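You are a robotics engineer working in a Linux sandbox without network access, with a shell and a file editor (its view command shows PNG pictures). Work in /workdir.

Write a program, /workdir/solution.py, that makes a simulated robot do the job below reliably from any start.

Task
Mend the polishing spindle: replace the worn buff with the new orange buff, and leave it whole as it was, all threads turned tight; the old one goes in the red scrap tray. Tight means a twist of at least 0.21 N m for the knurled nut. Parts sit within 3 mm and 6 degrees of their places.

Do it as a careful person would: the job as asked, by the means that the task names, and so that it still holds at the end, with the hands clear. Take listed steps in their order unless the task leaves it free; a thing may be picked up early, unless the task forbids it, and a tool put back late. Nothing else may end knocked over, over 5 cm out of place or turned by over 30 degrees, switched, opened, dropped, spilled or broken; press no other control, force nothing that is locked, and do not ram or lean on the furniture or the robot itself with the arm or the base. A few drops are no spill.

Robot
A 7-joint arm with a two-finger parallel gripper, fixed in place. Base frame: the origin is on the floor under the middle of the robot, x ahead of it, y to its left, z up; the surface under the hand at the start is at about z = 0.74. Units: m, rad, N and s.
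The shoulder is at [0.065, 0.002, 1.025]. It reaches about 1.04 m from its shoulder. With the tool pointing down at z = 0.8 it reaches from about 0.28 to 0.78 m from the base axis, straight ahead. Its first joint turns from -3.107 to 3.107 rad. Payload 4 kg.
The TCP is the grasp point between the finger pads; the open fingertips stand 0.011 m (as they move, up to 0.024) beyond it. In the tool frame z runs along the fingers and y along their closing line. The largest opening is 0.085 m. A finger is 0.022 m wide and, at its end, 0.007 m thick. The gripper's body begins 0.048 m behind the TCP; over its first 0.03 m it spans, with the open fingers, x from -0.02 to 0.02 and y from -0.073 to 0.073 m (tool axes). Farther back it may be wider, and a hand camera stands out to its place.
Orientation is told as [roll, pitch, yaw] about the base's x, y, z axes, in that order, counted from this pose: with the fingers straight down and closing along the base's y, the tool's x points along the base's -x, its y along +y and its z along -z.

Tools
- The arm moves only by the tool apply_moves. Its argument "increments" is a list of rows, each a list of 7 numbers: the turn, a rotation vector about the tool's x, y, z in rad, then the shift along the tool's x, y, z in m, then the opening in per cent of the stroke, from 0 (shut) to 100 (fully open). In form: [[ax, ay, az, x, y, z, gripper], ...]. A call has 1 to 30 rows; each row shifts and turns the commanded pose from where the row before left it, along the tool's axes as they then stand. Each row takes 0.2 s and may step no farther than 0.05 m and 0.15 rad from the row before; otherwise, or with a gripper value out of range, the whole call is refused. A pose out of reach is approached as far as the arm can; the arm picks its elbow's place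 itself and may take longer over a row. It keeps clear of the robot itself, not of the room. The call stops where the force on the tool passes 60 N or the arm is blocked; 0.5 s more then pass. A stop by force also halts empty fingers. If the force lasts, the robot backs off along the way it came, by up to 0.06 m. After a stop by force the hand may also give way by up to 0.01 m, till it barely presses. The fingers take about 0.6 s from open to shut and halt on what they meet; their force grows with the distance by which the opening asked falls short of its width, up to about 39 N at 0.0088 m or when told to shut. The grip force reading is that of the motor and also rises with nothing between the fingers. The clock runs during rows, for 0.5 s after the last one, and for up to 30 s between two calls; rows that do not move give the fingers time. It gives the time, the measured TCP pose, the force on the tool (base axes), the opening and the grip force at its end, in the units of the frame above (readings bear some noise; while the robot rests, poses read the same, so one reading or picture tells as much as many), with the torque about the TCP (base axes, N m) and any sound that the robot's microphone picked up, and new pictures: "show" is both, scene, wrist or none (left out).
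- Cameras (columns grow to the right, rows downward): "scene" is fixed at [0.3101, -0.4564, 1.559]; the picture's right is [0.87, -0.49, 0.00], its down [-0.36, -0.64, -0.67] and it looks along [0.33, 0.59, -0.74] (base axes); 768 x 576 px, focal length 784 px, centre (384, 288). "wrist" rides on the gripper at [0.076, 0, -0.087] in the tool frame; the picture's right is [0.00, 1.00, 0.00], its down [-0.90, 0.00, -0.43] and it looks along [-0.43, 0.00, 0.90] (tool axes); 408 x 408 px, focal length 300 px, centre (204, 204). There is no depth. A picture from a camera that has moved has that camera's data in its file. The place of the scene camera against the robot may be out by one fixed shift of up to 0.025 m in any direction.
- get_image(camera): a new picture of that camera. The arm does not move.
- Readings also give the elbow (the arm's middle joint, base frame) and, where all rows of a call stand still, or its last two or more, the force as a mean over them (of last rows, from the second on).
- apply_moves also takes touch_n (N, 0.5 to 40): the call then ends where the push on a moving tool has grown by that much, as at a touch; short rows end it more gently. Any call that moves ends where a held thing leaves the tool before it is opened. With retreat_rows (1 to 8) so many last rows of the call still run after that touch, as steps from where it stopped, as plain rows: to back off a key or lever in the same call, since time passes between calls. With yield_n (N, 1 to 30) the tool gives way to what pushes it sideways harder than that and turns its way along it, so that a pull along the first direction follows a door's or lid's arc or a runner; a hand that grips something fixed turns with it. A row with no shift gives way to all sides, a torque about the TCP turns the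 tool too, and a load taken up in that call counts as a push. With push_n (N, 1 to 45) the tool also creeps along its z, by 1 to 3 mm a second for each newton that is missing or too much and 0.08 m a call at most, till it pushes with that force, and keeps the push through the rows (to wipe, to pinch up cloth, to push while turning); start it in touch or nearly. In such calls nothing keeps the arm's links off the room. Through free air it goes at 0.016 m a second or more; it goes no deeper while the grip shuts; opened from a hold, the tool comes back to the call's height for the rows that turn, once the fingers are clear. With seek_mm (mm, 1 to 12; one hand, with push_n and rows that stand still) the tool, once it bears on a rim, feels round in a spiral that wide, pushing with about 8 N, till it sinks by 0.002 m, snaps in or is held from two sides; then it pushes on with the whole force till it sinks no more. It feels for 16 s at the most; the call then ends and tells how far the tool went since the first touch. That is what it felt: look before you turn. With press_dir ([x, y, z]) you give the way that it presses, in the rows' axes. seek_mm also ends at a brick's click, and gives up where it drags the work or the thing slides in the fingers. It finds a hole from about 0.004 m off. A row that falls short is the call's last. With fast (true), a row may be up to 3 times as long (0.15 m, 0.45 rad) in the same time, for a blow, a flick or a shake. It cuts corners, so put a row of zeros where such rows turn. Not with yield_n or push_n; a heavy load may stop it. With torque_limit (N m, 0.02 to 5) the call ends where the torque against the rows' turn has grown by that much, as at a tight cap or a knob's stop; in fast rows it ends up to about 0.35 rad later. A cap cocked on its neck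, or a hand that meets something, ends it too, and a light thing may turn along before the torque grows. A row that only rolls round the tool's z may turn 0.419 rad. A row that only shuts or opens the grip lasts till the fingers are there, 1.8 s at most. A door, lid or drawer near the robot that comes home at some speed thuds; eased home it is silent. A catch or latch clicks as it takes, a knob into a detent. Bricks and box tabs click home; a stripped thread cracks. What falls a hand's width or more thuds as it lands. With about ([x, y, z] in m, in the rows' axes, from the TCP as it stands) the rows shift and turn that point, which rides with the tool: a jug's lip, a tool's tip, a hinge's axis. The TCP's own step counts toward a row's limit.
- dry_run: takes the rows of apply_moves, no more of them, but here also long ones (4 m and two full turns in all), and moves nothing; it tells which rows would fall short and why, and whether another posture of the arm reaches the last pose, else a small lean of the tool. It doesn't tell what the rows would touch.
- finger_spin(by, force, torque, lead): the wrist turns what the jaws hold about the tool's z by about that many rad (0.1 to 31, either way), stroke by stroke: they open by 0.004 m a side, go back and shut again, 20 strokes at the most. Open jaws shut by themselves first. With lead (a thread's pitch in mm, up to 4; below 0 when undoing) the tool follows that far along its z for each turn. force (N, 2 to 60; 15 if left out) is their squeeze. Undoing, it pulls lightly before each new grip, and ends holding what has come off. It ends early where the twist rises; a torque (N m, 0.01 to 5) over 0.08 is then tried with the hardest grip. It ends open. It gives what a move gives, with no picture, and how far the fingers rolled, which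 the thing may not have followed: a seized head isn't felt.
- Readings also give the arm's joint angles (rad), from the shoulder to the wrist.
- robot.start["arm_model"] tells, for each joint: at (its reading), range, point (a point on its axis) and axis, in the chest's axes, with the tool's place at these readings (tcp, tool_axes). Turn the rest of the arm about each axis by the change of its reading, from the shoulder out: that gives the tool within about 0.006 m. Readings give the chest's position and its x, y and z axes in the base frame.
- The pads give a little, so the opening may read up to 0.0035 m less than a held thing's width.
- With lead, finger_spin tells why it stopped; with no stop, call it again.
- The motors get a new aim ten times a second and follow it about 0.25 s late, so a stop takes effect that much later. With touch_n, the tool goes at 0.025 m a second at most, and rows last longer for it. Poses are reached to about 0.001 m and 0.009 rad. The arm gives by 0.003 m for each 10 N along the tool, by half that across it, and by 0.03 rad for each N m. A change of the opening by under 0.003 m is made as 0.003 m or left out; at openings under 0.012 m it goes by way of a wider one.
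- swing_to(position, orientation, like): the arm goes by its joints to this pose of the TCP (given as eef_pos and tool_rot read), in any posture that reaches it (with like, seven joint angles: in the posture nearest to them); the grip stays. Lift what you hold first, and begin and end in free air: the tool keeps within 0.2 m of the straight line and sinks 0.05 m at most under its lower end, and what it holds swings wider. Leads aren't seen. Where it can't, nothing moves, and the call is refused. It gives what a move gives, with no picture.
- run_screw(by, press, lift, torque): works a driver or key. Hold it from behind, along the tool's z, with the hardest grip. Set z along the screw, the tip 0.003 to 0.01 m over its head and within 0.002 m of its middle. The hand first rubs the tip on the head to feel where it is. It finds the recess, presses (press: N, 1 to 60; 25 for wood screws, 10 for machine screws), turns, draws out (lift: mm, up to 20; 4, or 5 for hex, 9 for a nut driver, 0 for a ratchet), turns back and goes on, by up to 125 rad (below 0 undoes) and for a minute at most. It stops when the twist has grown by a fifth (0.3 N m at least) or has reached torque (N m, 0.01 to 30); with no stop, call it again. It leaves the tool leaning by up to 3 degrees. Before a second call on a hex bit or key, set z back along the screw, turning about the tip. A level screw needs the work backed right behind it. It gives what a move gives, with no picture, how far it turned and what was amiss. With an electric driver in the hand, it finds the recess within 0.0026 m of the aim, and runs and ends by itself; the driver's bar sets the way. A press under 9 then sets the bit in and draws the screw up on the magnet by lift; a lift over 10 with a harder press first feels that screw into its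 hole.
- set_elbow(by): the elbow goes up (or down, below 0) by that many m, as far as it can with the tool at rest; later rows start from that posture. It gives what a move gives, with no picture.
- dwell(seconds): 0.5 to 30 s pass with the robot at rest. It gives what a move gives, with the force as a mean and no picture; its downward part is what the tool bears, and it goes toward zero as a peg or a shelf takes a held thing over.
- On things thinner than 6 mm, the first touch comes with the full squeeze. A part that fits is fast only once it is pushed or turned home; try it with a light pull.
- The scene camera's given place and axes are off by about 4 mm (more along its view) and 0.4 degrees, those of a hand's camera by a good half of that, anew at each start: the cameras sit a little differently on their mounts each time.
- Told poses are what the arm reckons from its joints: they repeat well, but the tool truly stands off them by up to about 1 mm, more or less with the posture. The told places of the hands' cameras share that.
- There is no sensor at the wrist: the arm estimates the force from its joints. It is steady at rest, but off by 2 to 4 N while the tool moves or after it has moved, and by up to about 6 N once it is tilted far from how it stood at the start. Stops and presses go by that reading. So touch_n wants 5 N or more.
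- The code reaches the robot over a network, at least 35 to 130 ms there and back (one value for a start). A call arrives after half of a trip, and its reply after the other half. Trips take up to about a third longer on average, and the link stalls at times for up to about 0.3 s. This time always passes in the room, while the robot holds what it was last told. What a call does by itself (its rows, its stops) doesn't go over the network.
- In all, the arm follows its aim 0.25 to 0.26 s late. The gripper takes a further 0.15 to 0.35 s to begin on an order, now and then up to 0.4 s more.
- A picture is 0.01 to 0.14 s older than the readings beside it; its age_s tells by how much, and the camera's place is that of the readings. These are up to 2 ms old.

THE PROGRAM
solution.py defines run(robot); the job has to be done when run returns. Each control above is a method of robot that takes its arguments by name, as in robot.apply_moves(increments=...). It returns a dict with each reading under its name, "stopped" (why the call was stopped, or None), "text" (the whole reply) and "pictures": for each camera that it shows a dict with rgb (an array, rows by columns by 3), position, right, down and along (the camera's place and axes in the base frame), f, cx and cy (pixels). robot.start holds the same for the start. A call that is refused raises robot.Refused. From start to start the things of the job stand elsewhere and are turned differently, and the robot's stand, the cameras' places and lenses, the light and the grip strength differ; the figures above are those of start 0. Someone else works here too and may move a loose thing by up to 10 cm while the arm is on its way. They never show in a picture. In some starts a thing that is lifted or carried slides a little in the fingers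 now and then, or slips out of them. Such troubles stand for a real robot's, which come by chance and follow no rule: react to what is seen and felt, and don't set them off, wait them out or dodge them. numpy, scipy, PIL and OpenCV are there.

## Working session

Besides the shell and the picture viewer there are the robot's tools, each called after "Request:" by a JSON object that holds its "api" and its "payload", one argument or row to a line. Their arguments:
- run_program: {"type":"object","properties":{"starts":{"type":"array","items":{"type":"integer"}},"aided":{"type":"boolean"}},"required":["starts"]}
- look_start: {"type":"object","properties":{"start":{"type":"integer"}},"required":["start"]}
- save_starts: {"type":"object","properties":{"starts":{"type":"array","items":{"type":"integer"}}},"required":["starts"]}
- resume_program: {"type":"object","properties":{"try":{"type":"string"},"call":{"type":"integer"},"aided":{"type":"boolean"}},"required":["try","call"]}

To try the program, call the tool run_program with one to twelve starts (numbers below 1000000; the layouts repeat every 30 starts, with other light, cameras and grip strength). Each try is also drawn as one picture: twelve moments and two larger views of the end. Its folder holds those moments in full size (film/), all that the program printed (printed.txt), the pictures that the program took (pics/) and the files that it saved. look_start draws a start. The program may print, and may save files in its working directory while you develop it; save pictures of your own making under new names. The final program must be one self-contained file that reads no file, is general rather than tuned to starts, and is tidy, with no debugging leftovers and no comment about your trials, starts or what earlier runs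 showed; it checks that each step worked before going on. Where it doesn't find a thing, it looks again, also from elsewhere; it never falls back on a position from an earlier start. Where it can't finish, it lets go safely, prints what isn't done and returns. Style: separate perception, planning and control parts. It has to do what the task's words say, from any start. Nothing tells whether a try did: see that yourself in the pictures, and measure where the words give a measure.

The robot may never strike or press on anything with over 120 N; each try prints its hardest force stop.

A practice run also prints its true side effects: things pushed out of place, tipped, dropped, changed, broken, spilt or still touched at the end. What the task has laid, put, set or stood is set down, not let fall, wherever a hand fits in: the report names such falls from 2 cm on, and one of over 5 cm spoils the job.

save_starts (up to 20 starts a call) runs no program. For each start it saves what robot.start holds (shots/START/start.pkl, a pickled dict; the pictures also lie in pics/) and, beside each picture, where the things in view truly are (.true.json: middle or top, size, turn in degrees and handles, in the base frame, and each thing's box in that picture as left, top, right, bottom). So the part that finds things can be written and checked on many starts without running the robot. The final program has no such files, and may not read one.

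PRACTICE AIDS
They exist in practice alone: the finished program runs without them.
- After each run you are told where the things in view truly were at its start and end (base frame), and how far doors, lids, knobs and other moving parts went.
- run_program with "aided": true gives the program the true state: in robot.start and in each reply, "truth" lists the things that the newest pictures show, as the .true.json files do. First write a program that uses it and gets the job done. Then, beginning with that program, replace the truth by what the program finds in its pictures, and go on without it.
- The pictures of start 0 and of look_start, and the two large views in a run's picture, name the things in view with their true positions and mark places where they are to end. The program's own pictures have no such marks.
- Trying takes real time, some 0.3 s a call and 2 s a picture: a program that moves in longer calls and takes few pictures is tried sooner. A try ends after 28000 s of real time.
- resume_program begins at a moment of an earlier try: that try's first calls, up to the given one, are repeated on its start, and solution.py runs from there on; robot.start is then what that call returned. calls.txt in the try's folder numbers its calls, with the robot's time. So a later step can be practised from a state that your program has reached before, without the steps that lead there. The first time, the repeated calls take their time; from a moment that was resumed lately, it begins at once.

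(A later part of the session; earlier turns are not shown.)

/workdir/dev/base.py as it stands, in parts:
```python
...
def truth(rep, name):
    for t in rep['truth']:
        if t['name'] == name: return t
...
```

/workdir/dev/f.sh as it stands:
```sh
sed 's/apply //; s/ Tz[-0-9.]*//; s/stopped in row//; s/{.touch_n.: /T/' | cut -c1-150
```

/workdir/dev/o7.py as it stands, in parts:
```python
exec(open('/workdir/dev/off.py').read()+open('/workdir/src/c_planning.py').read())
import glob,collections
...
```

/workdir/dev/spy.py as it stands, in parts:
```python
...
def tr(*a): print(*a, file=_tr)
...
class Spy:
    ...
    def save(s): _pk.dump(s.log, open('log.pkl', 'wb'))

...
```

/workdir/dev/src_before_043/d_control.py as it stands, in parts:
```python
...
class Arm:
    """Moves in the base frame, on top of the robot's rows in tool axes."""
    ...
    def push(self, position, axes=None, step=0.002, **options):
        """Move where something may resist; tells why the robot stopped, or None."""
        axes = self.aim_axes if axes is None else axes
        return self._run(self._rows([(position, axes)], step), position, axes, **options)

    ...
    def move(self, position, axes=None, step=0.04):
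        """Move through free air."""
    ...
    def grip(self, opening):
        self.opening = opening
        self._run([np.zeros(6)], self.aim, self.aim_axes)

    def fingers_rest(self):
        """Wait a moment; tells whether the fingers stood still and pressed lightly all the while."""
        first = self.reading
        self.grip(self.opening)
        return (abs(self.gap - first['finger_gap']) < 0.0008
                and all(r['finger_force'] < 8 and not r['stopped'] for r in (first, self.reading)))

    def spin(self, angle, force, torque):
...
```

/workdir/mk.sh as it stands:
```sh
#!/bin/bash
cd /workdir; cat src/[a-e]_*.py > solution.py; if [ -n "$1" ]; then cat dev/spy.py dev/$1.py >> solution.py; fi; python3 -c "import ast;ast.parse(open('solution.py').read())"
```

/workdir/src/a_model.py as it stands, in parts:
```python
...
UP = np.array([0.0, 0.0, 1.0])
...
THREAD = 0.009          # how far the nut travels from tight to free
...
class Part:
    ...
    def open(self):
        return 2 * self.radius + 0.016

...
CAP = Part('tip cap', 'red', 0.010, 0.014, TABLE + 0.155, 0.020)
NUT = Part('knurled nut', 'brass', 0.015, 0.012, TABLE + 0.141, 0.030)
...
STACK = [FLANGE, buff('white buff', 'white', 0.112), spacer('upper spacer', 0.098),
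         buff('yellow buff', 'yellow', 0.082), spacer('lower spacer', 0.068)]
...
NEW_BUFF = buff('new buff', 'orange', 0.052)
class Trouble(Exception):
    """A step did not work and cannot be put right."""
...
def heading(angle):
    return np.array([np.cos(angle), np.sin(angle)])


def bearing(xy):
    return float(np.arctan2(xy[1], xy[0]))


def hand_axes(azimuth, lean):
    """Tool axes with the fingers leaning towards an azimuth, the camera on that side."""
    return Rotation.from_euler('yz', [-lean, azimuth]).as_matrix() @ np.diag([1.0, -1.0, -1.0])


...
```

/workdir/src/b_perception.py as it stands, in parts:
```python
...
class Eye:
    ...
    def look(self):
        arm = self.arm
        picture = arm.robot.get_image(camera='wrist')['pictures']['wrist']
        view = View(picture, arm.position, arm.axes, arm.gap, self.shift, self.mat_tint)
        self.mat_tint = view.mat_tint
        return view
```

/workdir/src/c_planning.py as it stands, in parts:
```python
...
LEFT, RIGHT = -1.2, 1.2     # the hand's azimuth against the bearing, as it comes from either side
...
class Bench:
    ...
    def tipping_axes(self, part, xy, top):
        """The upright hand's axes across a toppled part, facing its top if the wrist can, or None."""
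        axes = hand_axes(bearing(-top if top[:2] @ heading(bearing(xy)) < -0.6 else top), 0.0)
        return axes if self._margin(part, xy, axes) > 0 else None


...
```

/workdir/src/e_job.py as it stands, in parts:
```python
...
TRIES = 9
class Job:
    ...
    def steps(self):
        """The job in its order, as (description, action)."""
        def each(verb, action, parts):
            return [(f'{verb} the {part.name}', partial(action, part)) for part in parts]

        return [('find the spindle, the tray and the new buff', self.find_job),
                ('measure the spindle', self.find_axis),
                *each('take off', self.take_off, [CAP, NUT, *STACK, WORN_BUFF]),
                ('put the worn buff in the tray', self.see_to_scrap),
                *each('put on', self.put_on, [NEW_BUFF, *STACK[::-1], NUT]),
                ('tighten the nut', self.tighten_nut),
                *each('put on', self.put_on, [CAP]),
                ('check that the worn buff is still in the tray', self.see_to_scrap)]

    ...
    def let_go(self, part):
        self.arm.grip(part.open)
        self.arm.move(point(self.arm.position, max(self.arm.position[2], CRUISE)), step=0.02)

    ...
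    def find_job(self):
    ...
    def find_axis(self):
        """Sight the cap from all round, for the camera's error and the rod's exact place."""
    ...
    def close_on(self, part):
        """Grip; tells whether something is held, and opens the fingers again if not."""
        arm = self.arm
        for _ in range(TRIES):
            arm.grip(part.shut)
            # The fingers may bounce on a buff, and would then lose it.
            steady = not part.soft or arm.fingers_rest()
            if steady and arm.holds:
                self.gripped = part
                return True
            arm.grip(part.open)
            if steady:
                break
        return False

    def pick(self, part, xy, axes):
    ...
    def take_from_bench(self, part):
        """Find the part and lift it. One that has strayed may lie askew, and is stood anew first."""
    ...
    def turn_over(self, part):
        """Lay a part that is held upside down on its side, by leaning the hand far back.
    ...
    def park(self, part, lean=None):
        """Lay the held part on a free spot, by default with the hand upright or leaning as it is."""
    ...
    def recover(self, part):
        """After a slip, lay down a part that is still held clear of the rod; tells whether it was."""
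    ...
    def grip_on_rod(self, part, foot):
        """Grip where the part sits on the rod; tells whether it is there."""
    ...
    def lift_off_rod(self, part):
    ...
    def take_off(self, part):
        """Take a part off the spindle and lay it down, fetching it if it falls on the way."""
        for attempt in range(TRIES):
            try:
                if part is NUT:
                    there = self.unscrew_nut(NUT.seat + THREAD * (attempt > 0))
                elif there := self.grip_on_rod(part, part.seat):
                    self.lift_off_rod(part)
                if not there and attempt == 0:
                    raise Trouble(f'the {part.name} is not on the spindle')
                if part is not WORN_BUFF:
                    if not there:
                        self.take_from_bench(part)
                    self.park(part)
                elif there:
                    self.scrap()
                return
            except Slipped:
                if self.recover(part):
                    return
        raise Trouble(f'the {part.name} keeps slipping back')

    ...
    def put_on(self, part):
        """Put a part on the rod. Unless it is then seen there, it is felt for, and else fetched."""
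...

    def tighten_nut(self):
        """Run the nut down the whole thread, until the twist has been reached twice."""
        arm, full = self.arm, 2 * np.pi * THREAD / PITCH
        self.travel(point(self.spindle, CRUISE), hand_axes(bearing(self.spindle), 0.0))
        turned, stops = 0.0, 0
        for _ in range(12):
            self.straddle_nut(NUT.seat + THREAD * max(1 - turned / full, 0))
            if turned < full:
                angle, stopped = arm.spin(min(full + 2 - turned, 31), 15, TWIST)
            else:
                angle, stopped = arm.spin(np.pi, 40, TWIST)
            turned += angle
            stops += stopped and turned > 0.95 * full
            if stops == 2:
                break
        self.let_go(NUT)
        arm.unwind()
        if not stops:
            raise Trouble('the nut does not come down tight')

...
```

```bash
cd /workdir; cat runs/049_start46/trace.txt | sh dev/f.sh; sed -n '/take_off white/,/take_off upper/p' runs/047_start46/trace.txt | sh dev/f.sh | sed -n 12,50p
```

```text
#1 t341 n1  p[0.5432, 0.1131, 0.8396] F[-2.2, 1.1, -1.5] g68.8/0.1 yellow[0.545, 0.11, 0.83] t0
#2 t343 n1  p[0.5438, 0.1125, 0.8389] F[-1.8, 0.5, -0.5] g49.2/1.6  1: LEFT | yellow[0.545, 0.11, 0.83] t0
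#3 t344 n1  p[0.5438, 0.1125, 0.8389] F[-1.7, 0.7, -0.6] g48.8/2.1 yellow[0.545, 0.11, 0.83] t0
#4 t344 n1  p[0.5438, 0.1125, 0.8389] F[-1.6, 0.8, -0.5] g48.8/2.7 yellow[0.545, 0.11, 0.83] t0
#5 t345 n1  p[0.5438, 0.1125, 0.8389] F[-1.5, 0.9, -0.5] g48.8/2.7 yellow[0.545, 0.11, 0.83] t0
#6 t346 n1  p[0.5438, 0.1125, 0.8389] F[-1.5, 0.9, -0.5] g48.8/2.3 yellow[0.545, 0.11, 0.83] t0
#7 t347 n1  p[0.5438, 0.1125, 0.839] F[-1.4, 0.9, -0.5] g68.8/0.0 yellow[0.545, 0.11, 0.83] t0
#8 t348 n1  p[0.5433, 0.1128, 0.8394] F[-2.0, 1.2, 0.4] g47.7/4.3 yellow[0.545, 0.11, 0.83] t0
#9 t349 n1  p[0.5433, 0.1128, 0.8394] F[-2.2, 1.1, 0.3] g47.7/4.1 yellow[0.545, 0.11, 0.83] t0
#10 t350 n1  p[0.5433, 0.1127, 0.8394] F[-2.4, 1.2, 0.3] g47.7/3.8 yellow[0.545, 0.11, 0.83] t0
#11 t350 n1  p[0.5433, 0.1127, 0.8394] F[-2.4, 1.1, 0.4] g47.7/3.7 yellow[0.545, 0.11, 0.83] t0
#12 t351 n1  p[0.5433, 0.1127, 0.8394] F[-2.3, 1.0, 0.4] g47.7/4.5 yellow[0.545, 0.11, 0.83] t0
#13 t352 n1  p[0.5432, 0.1127, 0.8386] F[-1.6, 0.0, -1.7] g68.4/0.0 yellow[0.545, 0.11, 0.83] t0
#14 t354 n1  p[0.5431, 0.1128, 0.8387] F[-2.1, 0.0, -1.0] g48.5/3.7 yellow[0.545, 0.11, 0.83] t0
#15 t354 n1  p[0.5432, 0.1128, 0.8387] F[-2.0, 0.1, -1.0] g48.5/3.2 yellow[0.545, 0.11, 0.83] t0
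#16 t355 n1  p[0.5432, 0.1128, 0.8387] F[-2.1, 0.2, -1.0] g48.5/3.6 yellow[0.545, 0.11, 0.83] t0
#17 t356 n1  p[0.5432, 0.1128, 0.8387] F[-1.9, 0.2, -1.0] g48.5/3.4 yellow[0.545, 0.11, 0.83] t0
#18 t356 n1  p[0.5432, 0.1128, 0.8387] F[-2.0, 0.2, -1.1] g48.5/3.3 yellow[0.545, 0.11, 0.83] t0
#19 t358 n1  p[0.5431, 0.1127, 0.8387] F[-1.8, -0.2, -1.3] g68.1/0.0 yellow[0.545, 0.11, 0.83] t0
#20 t359 n1  p[0.543, 0.113, 0.8391] F[-2.6, 0.4, -0.9] g48.1/3.6 yellow[0.545, 0.11, 0.83] t0
#21 t360 n1  p[0.543, 0.113, 0.8391] F[-2.7, 0.7, -0.8] g48.1/4.1 yellow[0.545, 0.11, 0.83] t0
#22 t360 n1  p[0.543, 0.113, 0.8391] F[-2.7, 0.8, -0.9] g48.1/3.6 yellow[0.545, 0.11, 0.83] t0
#23 t361 n1  p[0.543, 0.113, 0.8391] F[-2.6, 0.7, -0.8] g48.1/3.5 yellow[0.545, 0.11, 0.83] t0
#24 t362 n1  p[0.543, 0.113, 0.8391] F[-2.7, 0.8, -0.8] g48.1/3.4 yellow[0.545, 0.11, 0.83] t0
#25 t363 n4 T20} p[0.5433, 0.113, 0.8495] F[-2.4, 1.9, -3.2] g48.1/3.5 yellow[0.545, 0.11, 0.84] t1
#26 t365 n4 T20} p[0.543, 0.113, 0.8626] F[-2.1, 0.2, -2.0] g48.1/2.5 yellow[0.545, 0.11, 0.853] t1
#27 t366 n4 T20} p[0.5432, 0.1129, 0.875] F[-1.2, 1.1, -3.4] g48.1/3.0 yellow[0.545, 0.11, 0.866] t1
#28 t367 n4 T20} p[0.5432, 0.1133, 0.8871] F[-0.7, 0.0, -1.0] g48.1/3.4 yellow[0.545, 0.11, 0.878] t1
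#29 t369 n4 T20} p[0.5431, 0.1136, 0.8986] F[-1.9, -1.3, -2.3] g48.1/3.2 yellow[0.545, 0.11, 0.889] t1
#30 t370 n4 T20} p[0.5431, 0.1138, 0.911] F[-2.9, 1.0, -1.3] g48.1/3.5 yellow[0.545, 0.11, 0.902] t1
#32 t371 n1  p[0.5432, 0.1137, 0.9105] F[-2.6, 1.3, -1.5] g48.1/3.1 yellow[0.545, 0.11, 0.901] t1
#128 t237 n2 T9} p[0.5428, 0.1135, 0.881] F[-0.5, 0.1, -0.5] g67.7/0.0 
#129 t238 n2 T9} p[0.5426, 0.1132, 0.8759] F[-2.9, -1.6, -0.9] g67.7/0.0 
#130 t239 n2 T9} p[0.5434, 0.1129, 0.8699] F[-1.3, -0.8, 0.6] g67.7/0.2 
#131 t241 n1  p[0.5436, 0.1126, 0.8694] F[-2.2, -0.5, 0.8] g49.2/1.5  1: LEFT
#132 t242 n1  p[0.5436, 0.1124, 0.8691] F[-3.4, -0.1, 0.0] g48.8/10.9 
#133 t243 n1  p[0.5435, 0.1124, 0.8691] F[-2.4, 0.0, -1.1] g68.1/0.0 
#134 t245 n1  p[0.5433, 0.1126, 0.8695] F[-1.3, -0.1, -1.0] g49.6/1.5  1: LEFT
#135 t247 n1  p[0.5432, 0.113, 0.8691] F[-1.2, 0.4, -1.0] g48.8/2.9 
#136 t248 n1  p[0.5432, 0.113, 0.8691] F[-1.2, 0.5, -0.9] g68.8/0.1 
#137 t250 n1  p[0.5436, 0.1124, 0.8692] F[-0.3, -0.3, -1.8] g48.8/1.9  1: LEFT
#138 t251 n1  p[0.5436, 0.1125, 0.8694] F[0.0, -0.4, -2.0] g48.8/2.0 
#139 t252 n1  p[0.5436, 0.1125, 0.8694] F[-0.4, -0.5, -1.6] g68.8/0.1 
#140 t254 n1  p[0.5435, 0.1127, 0.869] F[-2.0, 0.5, -1.0] g49.2/2.6  1: LEFT
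#141 t255 n1  p[0.5433, 0.1128, 0.8693] F[-1.0, 0.3, 0.4] g51.1/13.4 
#142 t257 n1  p[0.5432, 0.1129, 0.8693] F[-0.4, 0.5, -1.3] g68.1/0.1 
#143 t259 n1  p[0.5435, 0.1125, 0.8692] F[-3.3, 0.8, -1.0] g48.8/8.7  1: LEFT
#144 t259 n1  p[0.5435, 0.1127, 0.8693] F[-3.6, 0.6, -0.6] g48.1/3.3 
#145 t260 n1  p[0.5435, 0.1127, 0.8693] F[-3.3, 0.5, -0.7] g68.4/0.0 
#146 t262 n1  p[0.5432, 0.1128, 0.8688] F[-1.6, -0.1, -1.4] g50.0/1.7  1: LEFT
#147 t263 n1  p[0.5431, 0.113, 0.8692] F[-1.8, 0.1, -0.8] g47.7/3.6 
#148 t264 n1  p[0.5431, 0.113, 0.8692] F[-1.6, 0.1, -1.4] g68.4/0.0 
#149 t266 n1  p[0.543, 0.1131, 0.8694] F[-2.1, -0.2, -0.8] g48.5/3.4 
#150 t266 n1  p[0.543, 0.1131, 0.8694] F[-2.0, -0.1, -0.6] g48.5/3.5 
<< grip_on_rod True
>> lift_off_rod white buff
#151 t268 n4 T20} p[0.5432, 0.113, 0.8808] F[-1.6, -1.1, -2.2] g48.5/3.1 
#152 t269 n4 T20} p[0.5434, 0.1129, 0.8932] F[-2.1, -1.3, -2.7] g48.5/3.1 
#153 t270 n4 T20} p[0.5427, 0.113, 0.9052] F[-2.0, -1.3, -1.2] g48.5/3.0 
#154 t272 n4 T20} p[0.5431, 0.1128, 0.917] F[-2.5, -0.1, -1.0] g48.5/3.0 
#155 t273 n4 T20} p[0.5433, 0.1129, 0.9291] F[-1.9, -0.1, -1.2] g48.5/2.9 
#156 t274 n2 T20} p[0.5437, 0.1136, 0.9346] F[-1.2, 0.0, -2.0] g48.5/4.1 
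#157 t275 n2  p[0.5437, 0.1139, 0.9641] F[-2.2, -0.6, -2.8] g48.5/3.6 
>> park white buff
>> set_down white buff [0.454 0.31 ] 0.7
#158 t277 n9  p[0.4494, 0.3123, 0.9632] F[-1.2, -0.6, -1.4] g48.5/3.5 
#159 t279 n7  p[0.4511, 0.3122, 0.7939] F[-1.6, 0.8, -1.3] g48.5/3.6 
#160 t282 n8 T6} p[0.4507, 0.3129, 0.7634] F[-2.3, -0.3, -1.8] g48.5/3.2 
>> let_go white buff
#161 t283 n1  p[0.4506, 0.3127, 0.7645] F[-2.5, -0.9, -2.2] g68.1/0.1 
```

```bash
cd /workdir; cat > dev/t10.py <<'E'
def run(robot):
    spy = Spy(robot, verbose=False)
    def send(gs):
        r = spy.apply_moves(increments=[[0,0,0,0,0,0,g/0.85] for g in gs], show='none')
        return '%.1f/%.1f%s' % (r['finger_gap']*1e3, r['finger_force'], 'L'*bool(r['stopped']))
    for k in range(10):
        for name, seqs in (('direct', [[47.6]]), ('two54', [[54],[47.6]]), ('two57', [[57],[47.6]]), ('rows', [[58,54,51,47.6]]), ('3step', [[55],[51],[47.6]])):
            send([68])
            tr(name, *[send(s) for s in seqs], '|', *[send([47.6]) for _ in range(3)])
    send([68])
    spy.save()
E
./mk.sh t10
```

```text
(no output)
```

Request:
{"api": "resume_program", "payload": {
  "try": "047_start46",
  "call": 130
}}

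```text
start 46: the program ran to its end; ended at 534 s after 291 calls; force stops 0; side effects: none; picture: runs/050_start46/film.png
truly, at the start (base frame, m): new orange buff middle [0.693, -0.056, 0.748], turned -17.0 degrees; yellow buff middle [0.545, 0.11, 0.83], turned -90.0 degrees; white buff middle [0.545, 0.11, 0.86], turned -90.0 degrees; steel flange middle [0.545, 0.11, 0.874], turned -90.0 degrees; knurled nut middle [0.545, 0.11, 0.887], turned -90.0 degrees; red tip cap middle [0.545, 0.11, 0.905], turned -90.0 degrees; worn buff middle [0.545, 0.11, 0.8], turned -90.0 degrees; red scrap tray top [0.605, 0.33, 0.744], turned -90.0 degrees
truly, at the end (base frame, m): new orange buff middle [0.693, -0.056, 0.748], turned -17.0 degrees; yellow buff middle [0.545, 0.11, 0.83], turned -90.0 degrees; white buff middle [0.545, 0.11, 0.86], turned -73.0 degrees; steel flange middle [0.396, 0.175, 0.746], turned -77.0 degrees; knurled nut middle [0.38, 0.263, 0.746], turned -112.0 degrees; red tip cap middle [0.445, 0.231, 0.749], turned -74.0 degrees; worn buff middle [0.545, 0.11, 0.8], turned -90.0 degrees; scrap tray middle [0.605, 0.33, 0.754], turned -90.0 degrees; leaflet middle [0.871, 0.133, 0.873], turned -93.0 degrees
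```

```bash
cd /workdir; sort -s -k1,1 runs/050_start46/trace.txt
```

```text
3step 54.8/0.1 51.1/0.7 46.6/5.0 | 46.6/5.4 46.6/5.1 46.6/4.7
3step 54.8/0.0 51.1/0.4 49.6/2.0L | 46.2/5.1 46.2/5.2 46.2/5.8
3step 55.1/0.1 51.4/0.8 46.6/4.4 | 46.6/4.9 46.6/4.7 46.6/4.5
3step 55.5/0.0 51.4/0.2 48.5/3.2 | 48.5/2.7 48.5/2.9 48.5/2.9
3step 54.8/0.1 50.7/0.2 46.2/4.6 | 46.2/4.4 46.2/4.2 46.2/4.6
3step 55.1/0.0 51.1/0.1 47.4/2.4 | 47.7/3.1 47.7/1.8 47.7/2.7
3step 54.8/0.0 50.7/0.0 46.6/2.9 | 47.4/2.6 46.6/3.0 47.4/2.6
3step 55.1/0.0 51.1/0.2 48.1/1.9 | 48.1/2.1 48.1/1.6 48.1/1.4
3step 55.1/0.1 51.1/0.0 47.7/2.1 | 47.7/2.2 47.7/1.7 47.7/2.1
3step 54.8/0.1 50.7/0.1 43.3/18.8 | 48.5/2.2L 48.1/2.1 48.1/2.2
direct 48.8/1.5L | 48.8/2.1 48.8/2.4 48.8/2.7
direct 48.5/3.1 | 48.5/2.9 48.5/2.6 48.5/2.6
direct 49.6/1.7L | 50.3/8.5 48.1/3.5 48.1/3.3
direct 48.8/2.2L | 48.8/1.7 48.8/2.7 48.8/2.0
direct 48.8/1.6L | 48.8/1.8 48.8/1.9 48.8/2.0
direct 48.5/1.8L | 48.5/1.3 48.5/2.1 48.5/1.4
direct 47.4/3.0 | 47.4/3.1 47.4/2.7 47.4/2.5
direct 47.7/2.5 | 47.7/2.2 47.7/2.1 47.7/2.0
direct 46.6/2.5 | 46.6/2.6 46.6/3.0 46.6/2.8
direct 48.1/2.0 | 48.1/2.0 48.1/2.1 48.1/1.8
rows 44.0/21.4 | 49.2/1.5L 50.7/3.2 47.4/3.7
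rows 46.2/5.2 | 46.2/4.5 46.2/5.0 46.2/5.1
rows 49.2/3.3L | 47.7/3.9 47.7/3.5 47.7/3.9
rows 48.8/2.2L | 48.8/2.6 48.8/2.4 48.8/2.5
rows 48.1/2.3 | 48.5/2.9 48.5/2.8 48.5/2.6
rows 47.4/2.8 | 47.4/2.4 47.4/2.3 47.4/2.4
rows 47.4/2.8 | 47.4/2.7 47.4/2.9 47.4/3.0
rows 47.7/2.6 | 47.7/2.2 47.7/3.0 47.7/2.4
rows 47.4/3.0 | 47.4/2.1 47.4/2.5 47.4/2.6
rows 47.4/3.3 | 47.4/3.0 47.4/2.4 47.4/2.1
two54 53.6/0.1 45.1/27.7 | 49.2/2.0L 49.2/6.5 48.5/3.2
two54 54.0/0.0 49.2/1.9L | 48.8/2.2 48.8/2.0 48.8/2.2
two54 54.8/0.0 44.0/21.5 | 49.6/1.2L 47.7/3.3 47.7/3.1
two54 53.6/0.2 47.7/4.2 | 47.7/3.4 47.7/3.2 47.7/3.5
two54 54.4/0.0 48.5/2.3 | 48.5/2.1 48.5/2.4 48.5/2.4
two54 54.4/0.1 48.1/2.4 | 48.1/2.4 48.1/1.6 48.1/2.2
two54 54.0/0.0 47.4/2.8 | 47.4/2.3 47.4/3.5 47.4/2.5
two54 54.4/0.1 48.1/1.7 | 48.1/1.7 48.1/2.5 48.1/1.3
two54 54.4/0.0 48.1/1.6 | 48.1/2.1 48.1/1.4 48.1/2.1
two54 53.6/0.0 47.4/2.1 | 47.4/2.8 47.4/2.5 47.4/2.8
two57 57.3/0.1 47.4/6.0 | 47.4/5.1 47.4/5.1 47.4/4.3
two57 57.0/0.0 48.8/1.7L | 48.8/2.6 48.8/2.2 48.8/3.1
two57 57.3/0.1 48.5/3.1 | 48.5/2.9 48.5/3.0 48.5/3.0
two57 57.3/0.0 46.2/5.2 | 46.6/4.6 46.6/4.6 46.6/4.9
two57 57.3/0.0 48.8/1.8L | 48.8/1.9 48.8/1.8 48.8/2.4
two57 57.0/0.0 48.1/1.2L | 48.1/1.7 48.1/1.7 48.1/1.7
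two57 57.0/0.0 47.4/2.6 | 47.4/2.7 47.4/2.8 47.4/2.5
two57 57.0/0.0 46.6/2.5 | 47.4/3.0 46.6/2.7 46.6/2.8
two57 57.3/0.1 47.4/2.3 | 47.4/2.3 47.4/2.3 47.4/2.3
two57 57.0/0.1 47.4/2.4 | 47.7/2.8 47.4/3.4 47.4/3.1
```

```bash
cd /workdir; cat > dev/t10.py <<'E'
def run(robot):
    spy = Spy(robot, verbose=False)
    arm = Arm(spy)
    def f(): r = arm.reading; return '%.1f/%.1f%s' % (r['finger_gap']*1e3, r['finger_force'], 'L'*bool(r['stopped']))
    home = arm.position
    for k in range(24):
        arm.grip(0.068); arm.move(home + [0.001*np.sin(k), 0.001*np.cos(k), 0]); 
        arm.grip(0.0476); out = [f()]
        for _ in range(8):
            ok = arm.fingers_rest(); out.append(f())
            if ok: break
        out.append('|')
        for dz in (0.012, 0.024, 0.036, 0.024, 0.012, 0.001):
            arm.push(home + dz * UP, step=0.004, touch_n=20); out.append(f())
        tr(*out)
    arm.grip(0.068)
    spy.save()
E
./mk.sh t10
```

```text
(no output)
```

Request:
{"api": "resume_program", "payload": {
  "try": "047_start46",
  "call": 130
}}

```text
start 46: the program ran to its end; ended at 530 s after 251 calls; force stops 0; side effects: none; picture: runs/051_start46/film.png
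truly, at the start (base frame, m): new orange buff middle [0.693, -0.056, 0.748], turned -17.0 degrees; yellow buff middle [0.545, 0.11, 0.83], turned -90.0 degrees; white buff middle [0.545, 0.11, 0.86], turned -90.0 degrees; steel flange middle [0.545, 0.11, 0.874], turned -90.0 degrees; knurled nut middle [0.545, 0.11, 0.887], turned -90.0 degrees; red tip cap middle [0.545, 0.11, 0.905], turned -90.0 degrees; worn buff middle [0.545, 0.11, 0.8], turned -90.0 degrees; red scrap tray top [0.605, 0.33, 0.744], turned -90.0 degrees
truly, at the end (base frame, m): new orange buff middle [0.693, -0.056, 0.748], turned -17.0 degrees; yellow buff middle [0.545, 0.11, 0.83], turned -90.0 degrees; white buff middle [0.545, 0.11, 0.86], turned -73.0 degrees; steel flange middle [0.396, 0.175, 0.746], turned -77.0 degrees; knurled nut middle [0.38, 0.263, 0.746], turned -112.0 degrees; red tip cap middle [0.445, 0.231, 0.749], turned -74.0 degrees; worn buff middle [0.545, 0.11, 0.8], turned -90.0 degrees; scrap tray middle [0.605, 0.33, 0.754], turned -90.0 degrees; leaflet middle [0.871, 0.133, 0.873], turned -93.0 degrees
```

```bash
cd /workdir; cat runs/051_start46/trace.txt
```

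```text
47.7/3.4 47.7/2.8 | 48.1/3.0 48.1/3.2 48.1/3.5 48.1/4.0 48.1/3.3L 48.1/3.3
48.5/1.6L 48.8/2.0 48.8/2.8 | 48.8/1.7 48.8/2.1 48.8/2.7 48.8/2.5 48.8/1.9 48.8/2.0
44.0/22.0 48.8/10.3L 48.8/1.9L 48.8/2.0 48.8/2.0 | 48.8/2.0 48.8/1.8 48.8/1.8 48.8/2.5 48.8/2.0 48.8/2.4
48.1/3.6 48.1/3.9 | 48.1/3.0 47.7/2.3 47.7/2.1L 47.7/2.9 48.1/2.2 48.1/3.7
48.5/2.2 48.1/2.1 | 48.5/2.2 48.5/3.0 48.5/2.2 48.5/2.8 48.5/2.7 48.5/2.7
44.0/23.5 49.2/0.4L 49.2/1.0 49.6/0.7 | 47.7/3.2 47.7/2.6 47.7/3.6 48.1/3.9 47.7/3.0 47.7/2.8
48.5/2.8 48.5/3.0 | 48.5/2.1 48.5/2.9 48.5/2.3 48.5/2.9 48.5/2.7 48.5/2.4
46.6/1.9 47.4/2.8L 47.4/3.1 47.4/3.1 | 47.4/3.3 47.4/3.4 47.4/3.0 47.4/3.1 47.4/2.8 47.4/3.2
46.6/2.0 46.6/2.3 | 46.6/2.6 46.6/2.4 47.4/2.6 47.4/2.9 47.4/2.7 47.4/2.7
47.4/3.0 47.4/2.9 | 47.4/2.4 47.4/3.2 47.4/2.6 47.4/2.9 47.4/2.6 47.4/2.4
47.4/1.4 47.4/1.0 | 47.4/1.3L 47.7/1.7 47.7/2.2 47.7/1.8 47.7/2.7 47.7/2.6
48.1/1.9 48.1/1.9 | 47.7/1.0L 48.1/1.6 48.1/1.6 48.1/1.9 48.1/1.7 48.1/2.1
47.4/2.8 47.4/3.2 | 47.4/2.5 47.4/2.7 47.4/2.9 47.4/3.0 47.4/2.9 47.4/3.5
46.6/3.2 46.6/3.1 | 46.6/2.5 46.6/1.9L 46.6/3.4 46.6/2.9 46.6/2.9 46.6/2.8
47.4/2.3 47.4/2.0 | 47.4/2.8 47.4/2.5 47.4/2.4 47.4/2.5 47.4/3.5 47.4/2.5
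46.6/3.0 46.6/2.6 | 46.6/2.0 46.6/1.9 47.4/3.1 47.4/3.1 47.4/3.2 47.4/2.9
47.4/1.5 47.4/1.2 | 47.4/1.8L 47.7/2.4 47.7/2.1 47.7/2.2 47.7/2.1 47.7/2.1
47.7/1.3 47.7/1.6L 48.1/1.9 48.1/1.8 | 48.1/2.6 48.1/1.8 48.1/2.0 48.1/1.7 48.1/1.8 48.1/1.5
46.6/3.4 46.6/2.8 | 46.6/2.8L 46.6/2.8 46.6/2.7 46.6/3.0 46.6/3.3 46.6/3.4
47.4/2.5 47.7/2.3 | 47.7/2.6 47.4/1.5 47.7/2.5 47.7/2.7 47.7/2.0 47.7/2.5
47.7/1.7 47.7/1.1 | 48.1/1.1 48.1/2.1 48.1/2.2 48.1/1.9 48.1/2.2 48.1/2.5
47.4/2.7 47.4/2.4 | 47.4/3.3 47.4/2.6 47.4/3.1 47.4/2.8 47.4/2.9 47.4/2.8
46.2/2.5 46.2/2.3 | 46.6/3.2 46.6/3.1 46.6/3.0 46.6/2.8 46.6/3.2 46.6/3.5
47.4/2.8 47.4/2.7 | 47.4/3.0 47.4/2.3 47.4/2.3 47.4/2.4 47.4/2.8 47.4/3.0
```

```bash
cd /workdir; cp -r src /tmp/src_047; python3 - <<'E'
import re
def sub(f,a,b):
    t=open(f).read(); assert t.count(a)==1,(f,a,t.count(a)); open(f,'w').write(t.replace(a,b))
sub('src/d_control.py','''    def fingers_rest(self):
        """Wait a moment; tells whether the fingers stood still and pressed lightly all the while."""
        first = self.reading
        self.grip(self.opening)
        return (abs(self.gap - first['finger_gap']) < 0.0008
                and all(r['finger_force'] < 8 and not r['stopped'] for r in (first, self.reading)))
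''','''    def settle(self):
        """Wait until the fingers, which may bounce on a soft thing, rest at the opening asked."""
        calm = 0
        for _ in range(10):
            bouncing = self.reading['stopped'] or self.reading['finger_force'] > 8
            calm = 0 if bouncing or abs(self.gap - self.opening) > 0.0017 else calm + 1
            if calm == 2:
                break
            self.grip(self.opening)
''')
sub('src/e_job.py','''        for _ in range(TRIES):
            arm.grip(part.shut)
            # The fingers may bounce on a buff, and would then lose it.
            steady = not part.soft or arm.fingers_rest()
            if steady and arm.holds:
                self.gripped = part
                return True
            arm.grip(part.open)
            if steady:
                break
        return False
''','''        arm.grip(part.shut)
        if part.soft:
            arm.settle()
        if arm.holds:
            self.gripped = part
            return True
        arm.grip(part.open)
        return False
''')
sub('src/e_job.py','''                *each('put on', self.put_on, [NEW_BUFF, *STACK[::-1], NUT]),
''','''                *each('put on', self.put_on, [NEW_BUFF, *STACK[::-1]]),
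                ('put on the knurled nut', self.start_nut),
''')
sub('src/e_job.py','''        for attempt in range(TRIES):
            try:
                felt = attempt and part not in self.places and self.grip_on_rod(part, rest)
''','''        for _ in range(TRIES):
            try:
                felt = part not in self.places and self.grip_on_rod(part, part.seat)
''')
sub('src/e_job.py','''    def tighten_nut(self):
''','''    def start_nut(self):
        """Put the nut on the thread's start. Upside down it drops past it, and is turned over."""
        for _ in range(TRIES):
            self.put_on(NUT)
            try:
                if self.grip_on_rod(NUT, NUT.seat + THREAD + 0.004):
                    self.let_go(NUT)
                    return
                if self.grip_on_rod(NUT, NUT.seat):
                    self.lift_off_rod(NUT)
                    self.turn_over(NUT)
            except Slipped:
                self.recover(NUT)
        raise Trouble('the nut does not take its thread')

    def tighten_nut(self):
''')
sub('src/c_planning.py','''        axes = hand_axes(bearing(-top if''','''        if part is not CAP:     # its ends look alike: the top is where turning it over leaves it
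            top = -top if top[:2] @ heading(bearing(xy) + LEFT) > 0 else top
        axes = hand_axes(bearing(-top if''')
E
cat dev/t9.py; cat dev/t8.py; sed -n '/>> put_on knurled/,+3p' runs/047_start45/trace.txt | cut -c1-100
```

```text
def run(robot):
    spy = Spy(robot); j = Job(spy); arm = j.arm
    def say(what, n):
        j.eye.look(); t = spy.truth[n]; print(what, t['centre'], 'tilt', t.get('tilt'), 'call', spy.n); tr('!!', what)
    def retry(f):
        for _ in range(5):
            try: return f()
            except Slipped: print('slipped'); j.recover(j.gripped)
    try:
        j.find_job(); j.find_axis(); j.take_off(CAP)
        j.take_from_bench(CAP); j.park(CAP, TIPPED); say('leaned', 'red tip cap')
        j.take_from_bench(CAP) if 0 else None
        xy, top = j.locate(CAP); j.pick(CAP, xy, arm.aim_axes); j.turn_over(CAP); say('laid', 'red tip cap')
        xy, top = j.locate(CAP); print(top)
        if top[2] == 0:
            j.pick(CAP, xy, hand_axes(bearing(-top), 0.0)); j.park(CAP, TIPPED); say('upside down', 'red tip cap')
        retry(lambda: (j.take_from_bench(CAP), j.park(CAP))); say('righted', 'red tip cap')
        j.take_off(NUT); j.take_off(FLANGE)
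        retry(lambda: (j.take_from_bench(FLANGE), j.turn_over(FLANGE))); say('upside down', 'steel flange')
        retry(lambda: (j.take_from_bench(FLANGE), j.park(FLANGE))); say('righted', 'steel flange')
    except (Trouble, Slipped) as e: print('TROUBLE', repr(e))
    finally: spy.save()
_rng = None
_travel = Job.travel
_dropped = {}
def travel(self, goal, axes, step=0.04):
    arm, part = self.arm, self.gripped
    if step == CARRY_STEP and arm.holds and _dropped.get(part, 0) < 1 and _rng.random() < 0.3:
        _dropped[part] = 1
        arm.move(point(arm.position, max(arm.position[2], CRUISE)))
        f = _rng.uniform(0.25, 0.75); mid = point(arm.position + f * (goal - arm.position), CRUISE)
        if np.linalg.norm(mid[:2] - self.spindle) > 0.05:
            rows = arm._rows([(mid, arm.aim_axes)], step); n = len(rows)
            inc = [[*map(float, r), 100.0 if k >= n - 2 else float(100 * arm.opening / STROKE)] for k, r in enumerate(rows)]
            arm.reading = arm.robot.apply_moves(increments=inc + [[0, 0, 0, 0, 0, 0, 100]] * 8, show='wrist')
            arm.aim, arm.aim_axes = arm.position, arm.axes
            tr('!! DROPPED', part.name)
            raise Slipped()
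    return _travel(self, goal, axes, step)
Job.travel = travel
_run = run
def run(robot):
    global _rng
    _rng = np.random.default_rng(int(abs(robot.start['pictures']['wrist']['rgb'].astype(int).sum())))
    spy = Spy(robot)
    try: _run(spy)
    finally: spy.save()
>> put_on knurled nut
>> take_from_bench knurled nut
>> locate knurled nut
#519 t781 apply n5  p[0.6337, 0.1392, 0.9633] F[-1.5, 0.4, 1.7] Tz-0.09 g46.5/0.0 
```

```bash
cd /workdir; cat > dev/t11.py <<'E'
def run(robot):
    spy = Spy(robot); j = Job(spy); arm = j.arm
    def say(what, n='knurled nut'):
        j.eye.look(); t = spy.truth[n]; print(what, t['centre'], 'tilt', t.get('tilt'), 'call', spy.n); tr('!!', what)
    def retry(f):
        for _ in range(5):
            try: return f()
            except Slipped: print('slipped'); j.recover(j.gripped)
    try:
        j.find_job(); j.find_axis(); j.take_off(CAP); j.take_off(NUT); say('off')
        retry(lambda: (j.take_from_bench(NUT), j.turn_over(NUT))); say('laid')
        retry(lambda: (j.take_from_bench(NUT), j.park(NUT))); say('upside down')
        j.start_nut(); say('started')
        j.tighten_nut(); j.put_on(CAP); say('done')
    except (Trouble, Slipped) as e: print('TROUBLE', repr(e))
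    finally: spy.save()
E
./mk.sh t11
```

```text
(no output)
```

Request:
{"api": "run_program", "payload": {
  "starts": [15,16,18,20,12,14],
  "aided": true
}}

```text
start 15: the program ran to its end; ended at 650 s after 299 calls; force stops 0; side effects: none; picture: runs/052_start15/film.png
truly, at the start (base frame, m): new orange buff middle [0.809, -0.203, 0.748], turned -109.0 degrees; yellow buff middle [0.695, -0.04, 0.83], turned -90.0 degrees; white buff middle [0.695, -0.04, 0.86], turned -90.0 degrees; steel flange middle [0.695, -0.04, 0.874], turned -90.0 degrees; knurled nut middle [0.695, -0.04, 0.887], turned -90.0 degrees; red tip cap middle [0.695, -0.04, 0.905], turned -90.0 degrees; worn buff middle [0.695, -0.04, 0.8], turned -90.0 degrees; red scrap tray top [0.755, 0.18, 0.744], turned -90.0 degrees
truly, at the end (base frame, m): new orange buff middle [0.809, -0.203, 0.748], turned -109.0 degrees; yellow buff middle [0.695, -0.04, 0.83], turned -90.0 degrees; white buff middle [0.695, -0.04, 0.86], turned -90.0 degrees; steel flange middle [0.695, -0.04, 0.874], turned -90.0 degrees; knurled nut middle [0.695, -0.04, 0.887], turned 140.0 degrees; red tip cap middle [0.695, -0.04, 0.905], turned -89.0 degrees; worn buff middle [0.695, -0.04, 0.8], turned -90.0 degrees; scrap tray middle [0.755, 0.18, 0.754], turned -90.0 degrees; leaflet middle [1.003, -0.021, 0.873], turned -86.0 degrees
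off [0.534, 0.053, 0.746] tilt 0 call 105
laid [0.529, 0.022, 0.755] tilt 90 call 122
upside down [0.535, 0.053, 0.746] tilt 180 call 160
started [0.695, -0.04, 0.896] tilt 0 call 257
done [0.695, -0.04, 0.887] tilt 0 call 299

start 16: the program ran to its end; ended at 689 s after 309 calls; force stops 0; side effects: none; picture: runs/052_start16/film.png
truly, at the start (base frame, m): new orange buff middle [0.693, -0.056, 0.748], turned -17.0 degrees; yellow buff middle [0.545, 0.11, 0.83], turned -90.0 degrees; white buff middle [0.545, 0.11, 0.86], turned -90.0 degrees; steel flange middle [0.545, 0.11, 0.874], turned -90.0 degrees; knurled nut middle [0.545, 0.11, 0.887], turned -90.0 degrees; red tip cap middle [0.545, 0.11, 0.905], turned -90.0 degrees; worn buff middle [0.545, 0.11, 0.8], turned -90.0 degrees; red scrap tray top [0.605, 0.33, 0.744], turned -90.0 degrees
truly, at the end (base frame, m): new orange buff middle [0.693, -0.056, 0.748], turned -17.0 degrees; white buff middle [0.545, 0.11, 0.86], turned -90.0 degrees; steel flange middle [0.545, 0.11, 0.874], turned -90.0 degrees; knurled nut middle [0.545, 0.11, 0.887], turned -59.0 degrees; red tip cap middle [0.545, 0.11, 0.905], turned -90.0 degrees; worn buff middle [0.545, 0.11, 0.8], turned -90.0 degrees; red scrap tray top [0.605, 0.33, 0.744], turned -90.0 degrees; scrap tray middle [0.605, 0.33, 0.754], turned -90.0 degrees; leaflet middle [0.871, 0.133, 0.873], turned -93.0 degrees
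off [0.381, 0.263, 0.746] tilt 0 call 104
laid [0.438, -0.079, 0.755] tilt 90 call 121
upside down [0.382, 0.198, 0.746] tilt 180 call 159
started [0.545, 0.11, 0.896] tilt 0 call 265
done [0.545, 0.11, 0.887] tilt 0 call 309

start 18: the program ran to its end; ended at 664 s after 296 calls; force stops 0; side effects: none; picture: runs/052_start18/film.png
truly, at the start (base frame, m): new orange buff middle [0.668, -0.219, 0.748], turned -139.0 degrees; yellow buff middle [0.545, -0.04, 0.83], turned -90.0 degrees; white buff middle [0.545, -0.04, 0.86], turned -90.0 degrees; steel flange middle [0.545, -0.04, 0.874], turned -90.0 degrees; knurled nut middle [0.545, -0.04, 0.887], turned -90.0 degrees; red tip cap middle [0.545, -0.04, 0.905], turned -90.0 degrees; worn buff middle [0.545, -0.04, 0.8], turned -90.0 degrees; red scrap tray top [0.605, 0.18, 0.744], turned -90.0 degrees
truly, at the end (base frame, m): new orange buff middle [0.668, -0.219, 0.748], turned -139.0 degrees; yellow buff middle [0.545, -0.04, 0.83], turned -90.0 degrees; white buff middle [0.545, -0.04, 0.86], turned -90.0 degrees; steel flange middle [0.545, -0.04, 0.874], turned -90.0 degrees; knurled nut middle [0.545, -0.04, 0.887], turned 167.0 degrees; red tip cap middle [0.545, -0.04, 0.905], turned -89.0 degrees; worn buff middle [0.545, -0.04, 0.8], turned -90.0 degrees; red scrap tray top [0.605, 0.18, 0.744], turned -90.0 degrees; scrap tray middle [0.605, 0.18, 0.754], turned -90.0 degrees; leaflet middle [0.843, -0.152, 0.873], turned -88.0 degrees
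off [0.478, 0.15, 0.746] tilt 0 call 102
laid [0.377, 0.023, 0.755] tilt 90 call 119
upside down [0.414, 0.023, 0.746] tilt 180 call 156
started [0.545, -0.04, 0.896] tilt 0 call 250
done [0.545, -0.04, 0.887] tilt 0 call 296

start 20: the program ran to its end; ended at 709 s after 326 calls; force stops 0; side effects: none; picture: runs/052_start20/film.png
truly, at the start (base frame, m): new orange buff middle [0.614, -0.085, 0.748], turned -40.0 degrees; yellow buff middle [0.545, 0.06, 0.83], turned -90.0 degrees; white buff middle [0.545, 0.06, 0.86], turned -90.0 degrees; steel flange middle [0.545, 0.06, 0.874], turned -90.0 degrees; knurled nut middle [0.545, 0.06, 0.887], turned -90.0 degrees; red tip cap middle [0.545, 0.06, 0.905], turned -90.0 degrees; worn buff middle [0.545, 0.06, 0.8], turned -90.0 degrees; red scrap tray top [0.605, 0.28, 0.744], turned -90.0 degrees
truly, at the end (base frame, m): new orange buff middle [0.614, -0.085, 0.748], turned -40.0 degrees; yellow buff middle [0.545, 0.06, 0.83], turned -90.0 degrees; white buff middle [0.545, 0.06, 0.86], turned -90.0 degrees; steel flange middle [0.545, 0.06, 0.874], turned -90.0 degrees; knurled nut middle [0.545, 0.06, 0.887], turned -101.0 degrees; red tip cap middle [0.545, 0.06, 0.905], turned -89.0 degrees; worn buff middle [0.545, 0.06, 0.8], turned -90.0 degrees; leaflet middle [0.791, 0.093, 0.873], turned -92.0 degrees; scrap tray middle [0.605, 0.28, 0.754], turned -90.0 degrees
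off [0.414, 0.246, 0.746] tilt 0 call 106
laid [0.413, -0.118, 0.755] tilt 90 call 123
upside down [0.383, 0.149, 0.746] tilt 180 call 159
started [0.545, 0.06, 0.896] tilt 0 call 285
done [0.545, 0.06, 0.887] tilt 0 call 326

start 12: the program ran to its end; ended at 981 s after 547 calls; force stops 0; side effects: none; picture: runs/052_start12/film.png
truly, at the start (base frame, m): new orange buff middle [0.814, -0.141, 0.748], turned 36.0 degrees; yellow buff middle [0.695, -0.04, 0.83], turned -90.0 degrees; black spacer middle [0.695, -0.04, 0.845], turned -90.0 degrees; white buff middle [0.695, -0.04, 0.86], turned -90.0 degrees; steel flange middle [0.695, -0.04, 0.874], turned -90.0 degrees; knurled nut middle [0.695, -0.04, 0.887], turned -90.0 degrees; red tip cap middle [0.695, -0.04, 0.905], turned -90.0 degrees; worn buff middle [0.695, -0.04, 0.8], turned -90.0 degrees; red scrap tray top [0.755, 0.18, 0.744], turned -90.0 degrees
truly, at the end (base frame, m): new orange buff middle [0.814, -0.141, 0.748], turned 36.0 degrees; yellow buff middle [0.695, -0.04, 0.83], turned -90.0 degrees; white buff middle [0.695, -0.04, 0.86], turned -90.0 degrees; steel flange middle [0.695, -0.04, 0.874], turned -90.0 degrees; knurled nut middle [0.695, -0.04, 0.887], turned 139.0 degrees; red tip cap middle [0.695, -0.04, 0.905], turned -88.0 degrees; worn buff middle [0.695, -0.04, 0.8], turned -90.0 degrees; scrap tray middle [0.755, 0.18, 0.754], turned -90.0 degrees; leaflet middle [0.984, -0.136, 0.873], turned -95.0 degrees
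off [0.621, 0.143, 0.746] tilt 0 call 104
laid [0.522, 0.015, 0.755] tilt 90 call 121
upside down [0.622, 0.142, 0.746] tilt 180 call 156
started [0.695, -0.04, 0.896] tilt 0 call 504
done [0.695, -0.04, 0.887] tilt 0 call 547

start 14: the program ran to its end; ended at 744 s after 361 calls; force stops 0; side effects: none; picture: runs/052_start14/film.png
truly, at the start (base frame, m): new orange buff middle [0.74, -0.1, 0.748], turned -12.0 degrees; yellow buff middle [0.645, 0.06, 0.83], turned -90.0 degrees; white buff middle [0.645, 0.06, 0.86], turned -90.0 degrees; steel flange middle [0.645, 0.06, 0.874], turned -90.0 degrees; knurled nut middle [0.645, 0.06, 0.887], turned -90.0 degrees; red tip cap middle [0.645, 0.06, 0.905], turned -90.0 degrees; worn buff middle [0.645, 0.06, 0.8], turned -90.0 degrees; red scrap tray top [0.705, 0.28, 0.744], turned -90.0 degrees
truly, at the end (base frame, m): new orange buff middle [0.74, -0.1, 0.748], turned -12.0 degrees; yellow buff middle [0.645, 0.06, 0.83], turned -90.0 degrees; white buff middle [0.645, 0.06, 0.86], turned -90.0 degrees; steel flange middle [0.645, 0.06, 0.874], turned -90.0 degrees; knurled nut middle [0.645, 0.06, 0.887], turned 148.0 degrees; red tip cap middle [0.645, 0.06, 0.905], turned -76.0 degrees; worn buff middle [0.645, 0.06, 0.8], turned -90.0 degrees; scrap tray middle [0.705, 0.28, 0.754], turned -90.0 degrees; leaflet middle [0.947, 0.019, 0.873], turned -83.0 degrees
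off [0.51, 0.119, 0.746] tilt 0 call 171
laid [0.533, -0.121, 0.755] tilt 90 call 188
upside down [0.51, 0.118, 0.746] tilt 180 call 223
started [0.645, 0.06, 0.896] tilt 0 call 320
done [0.645, 0.06, 0.887] tilt 0 call 361
```

```bash
cd /workdir; sed -n '/!! upside down/,/!! started/p' runs/052_start12/trace.txt | grep -E '^(>>|<<)' | grep -vE 'let_go|take_posture' | cut -c1-120 | head -90
```

```text
>> start_nut
>> put_on knurled nut
>> take_from_bench knurled nut
>> locate knurled nut
<< locate (array([0.6222, 0.1412]), array([0., 0., 1.]))
>> pick knurled nut [0.6222 0.1412] 
<< pick True
>> thread_on knurled nut 0.89
>> place_in_hand knurled nut
<< place_in_hand [ 0.6962 -0.0413]
>> grip_on_rod knurled nut 0.894
<< grip_on_rod False
>> grip_on_rod knurled nut 0.881
<< grip_on_rod True
>> lift_off_rod knurled nut
>> turn_over knurled nut
>> set_down knurled nut [0.526 0.006] -0.9
>> put_on knurled nut
>> take_from_bench knurled nut
>> locate knurled nut
<< locate (array([0.5159, 0.0319]), array([0., 0., 1.]))
>> pick knurled nut [0.5159 0.0319] 
<< pick True
>> park knurled nut
>> set_down knurled nut [0.622 0.142] 0.7
>> locate knurled nut
<< locate (array([0.6224, 0.1414]), array([0., 0., 1.]))
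>> pick knurled nut [0.6224 0.1414] 
<< pick True
>> thread_on knurled nut 0.89
>> place_in_hand knurled nut
<< place_in_hand [ 0.6962 -0.0415]
>> grip_on_rod knurled nut 0.894
<< grip_on_rod False
>> grip_on_rod knurled nut 0.881
<< grip_on_rod True
>> lift_off_rod knurled nut
>> turn_over knurled nut
>> set_down knurled nut [0.526 0.006] -0.9
>> put_on knurled nut
>> take_from_bench knurled nut
>> locate knurled nut
<< locate (array([0.5148, 0.0346]), array([0., 0., 1.]))
>> pick knurled nut [0.5148 0.0346] 
<< pick True
>> park knurled nut
>> set_down knurled nut [0.638 0.134] 0.7
>> locate knurled nut
<< locate (array([0.6378, 0.1335]), array([0., 0., 1.]))
>> pick knurled nut [0.6378 0.1335] 
<< pick True
>> thread_on knurled nut 0.89
>> place_in_hand knurled nut
<< place_in_hand [ 0.6963 -0.0413]
>> grip_on_rod knurled nut 0.894
<< grip_on_rod False
>> grip_on_rod knurled nut 0.881
<< grip_on_rod True
>> lift_off_rod knurled nut
>> turn_over knurled nut
>> set_down knurled nut [ 0.534 -0.002] -0.9
>> put_on knurled nut
>> take_from_bench knurled nut
>> locate knurled nut
<< locate (array([0.5228, 0.0275]), array([0., 0., 1.]))
>> pick knurled nut [0.5228 0.0275] 
<< pick True
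>> park knurled nut
>> set_down knurled nut [0.638 0.134] 0.7
>> locate knurled nut
<< locate (array([0.6371, 0.1349]), array([0., 0., 1.]))
>> pick knurled nut [0.6371 0.1349] 
<< pick True
>> thread_on knurled nut 0.89
>> place_in_hand knurled nut
<< place_in_hand [ 0.6961 -0.0418]
>> grip_on_rod knurled nut 0.894
<< grip_on_rod False
>> grip_on_rod knurled nut 0.881
<< grip_on_rod True
>> lift_off_rod knurled nut
>> turn_over knurled nut
>> set_down knurled nut [ 0.534 -0.002] -0.9
>> put_on knurled nut
>> take_from_bench knurled nut
>> locate knurled nut
<< locate (array([0.53  , 0.0072]), array([-0.342 ,  0.9397,  0.    ]))
>> pick knurled nut [0.53   0.0072] 
<< pick True
>> park knurled nut 1.0
```

```bash
cd /workdir; for s in 14 15 16 18 20 12; do grep -o 'fingers rolled.*' runs/052_start$s/trace.txt | cut -c1-70 | tr '\n' ';'; echo; done; sed -n '/!! upside down/,/!! started/p' runs/052_start20/trace.txt | grep -E '^(>>|<<)' | grep -vE 'let_go|take_posture' | cut -c1-120 | head -50
```

```text
fingers rolled: 15.708 | strokes: 6 | knurle[0.645, 0.06, 0.892] t0;fingers rolled: 15.708 | strokes: 6 | knurle[0.645, 0.06, 0.888] t0;fingers rolled: 7.662 | strokes: 5 | stopped: the twist at the wrist r;fingers rolled: 0.017 | strokes: 2 | stopped: the twist at the wrist r;
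fingers rolled: 15.708 | strokes: 6 | knurle[0.695, -0.04, 0.892] t0;fingers rolled: 15.533 | strokes: 6 | knurle[0.695, -0.04, 0.888] t0;fingers rolled: 7.802 | strokes: 5 | stopped: the twist at the wrist r;fingers rolled: 0.0 | strokes: 2 | stopped: the twist at the wrist ros;
fingers rolled: 16.057 | strokes: 6 | knurle[0.545, 0.11, 0.892] t0;fingers rolled: 12.566 | strokes: 5 | knurle[0.545, 0.11, 0.889] t0;fingers rolled: 11.083 | strokes: 6 | knurle[0.545, 0.11, 0.887] t0;fingers rolled: 0.367 | strokes: 2 | stopped: the twist at the wrist r;fingers rolled: 0.017 | strokes: 2 | stopped: the twist at the wrist r;
fingers rolled: 16.232 | strokes: 6 | knurle[0.545, -0.04, 0.892] t0;fingers rolled: 12.566 | strokes: 5 | knurle[0.545, -0.04, 0.889] t0;fingers rolled: 10.908 | strokes: 7 | knurle[0.545, -0.04, 0.887] t0;fingers rolled: 0.401 | strokes: 2 | stopped: the twist at the wrist r;fingers rolled: 0.035 | strokes: 2 | stopped: the twist at the wrist r;
fingers rolled: 16.232 | strokes: 6 | knurle[0.545, 0.06, 0.892] t0;fingers rolled: 12.392 | strokes: 5 | knurle[0.545, 0.06, 0.889] t0;fingers rolled: 10.437 | strokes: 6 | stopped: the twist at the wrist ;fingers rolled: 3.142 | strokes: 3 | knurle[0.545, 0.06, 0.887] t0;fingers rolled: 0.0 | strokes: 2 | stopped: the twist at the wrist ros;
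fingers rolled: 15.708 | strokes: 6 | knurle[0.695, -0.04, 0.892] t0;fingers rolled: 15.533 | strokes: 6 | knurle[0.695, -0.04, 0.888] t0;fingers rolled: 7.802 | strokes: 5 | stopped: the twist at the wrist r;fingers rolled: 0.017 | strokes: 2 | stopped: the twist at the wrist r;
>> start_nut
>> put_on knurled nut
>> take_from_bench knurled nut
>> locate knurled nut
<< locate (array([0.3823, 0.1487]), array([0., 0., 1.]))
>> pick knurled nut [0.3823 0.1487] 
<< pick True
>> thread_on knurled nut 0.89
>> place_in_hand knurled nut
<< place_in_hand [0.5443 0.0586]
>> grip_on_rod knurled nut 0.894
<< grip_on_rod False
>> grip_on_rod knurled nut 0.881
<< grip_on_rod True
>> lift_off_rod knurled nut
>> turn_over knurled nut
>> set_down knurled nut [ 0.414 -0.13 ] -0.9
>> put_on knurled nut
>> take_from_bench knurled nut
>> locate knurled nut
<< locate (array([ 0.4115, -0.119 ]), array([ 0.0872, -0.9962,  0.    ]))
>> pick knurled nut [ 0.4115 -0.119 ] 
<< pick True
>> park knurled nut 1.0
>> set_down knurled nut [0.382 0.15 ] 1.0
>> recover knurled nut
<< recover False
>> grip_on_rod knurled nut 0.881
<< grip_on_rod False
>> take_from_bench knurled nut
>> locate knurled nut
<< locate (array([ 0.3468, -0.2011]), array([0., 0., 1.]))
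>> pick knurled nut [ 0.3468 -0.2011] 
<< pick True
>> park knurled nut
>> set_down knurled nut [0.446 0.254] 0.7
>> locate knurled nut
<< locate (array([0.447 , 0.2533]), array([0., 0., 1.]))
>> pick knurled nut [0.447  0.2533] 
<< pick True
>> thread_on knurled nut 0.89
>> place_in_hand knurled nut
<< place_in_hand [0.5434 0.0603]
>> grip_on_rod knurled nut 0.894
<< grip_on_rod True
```

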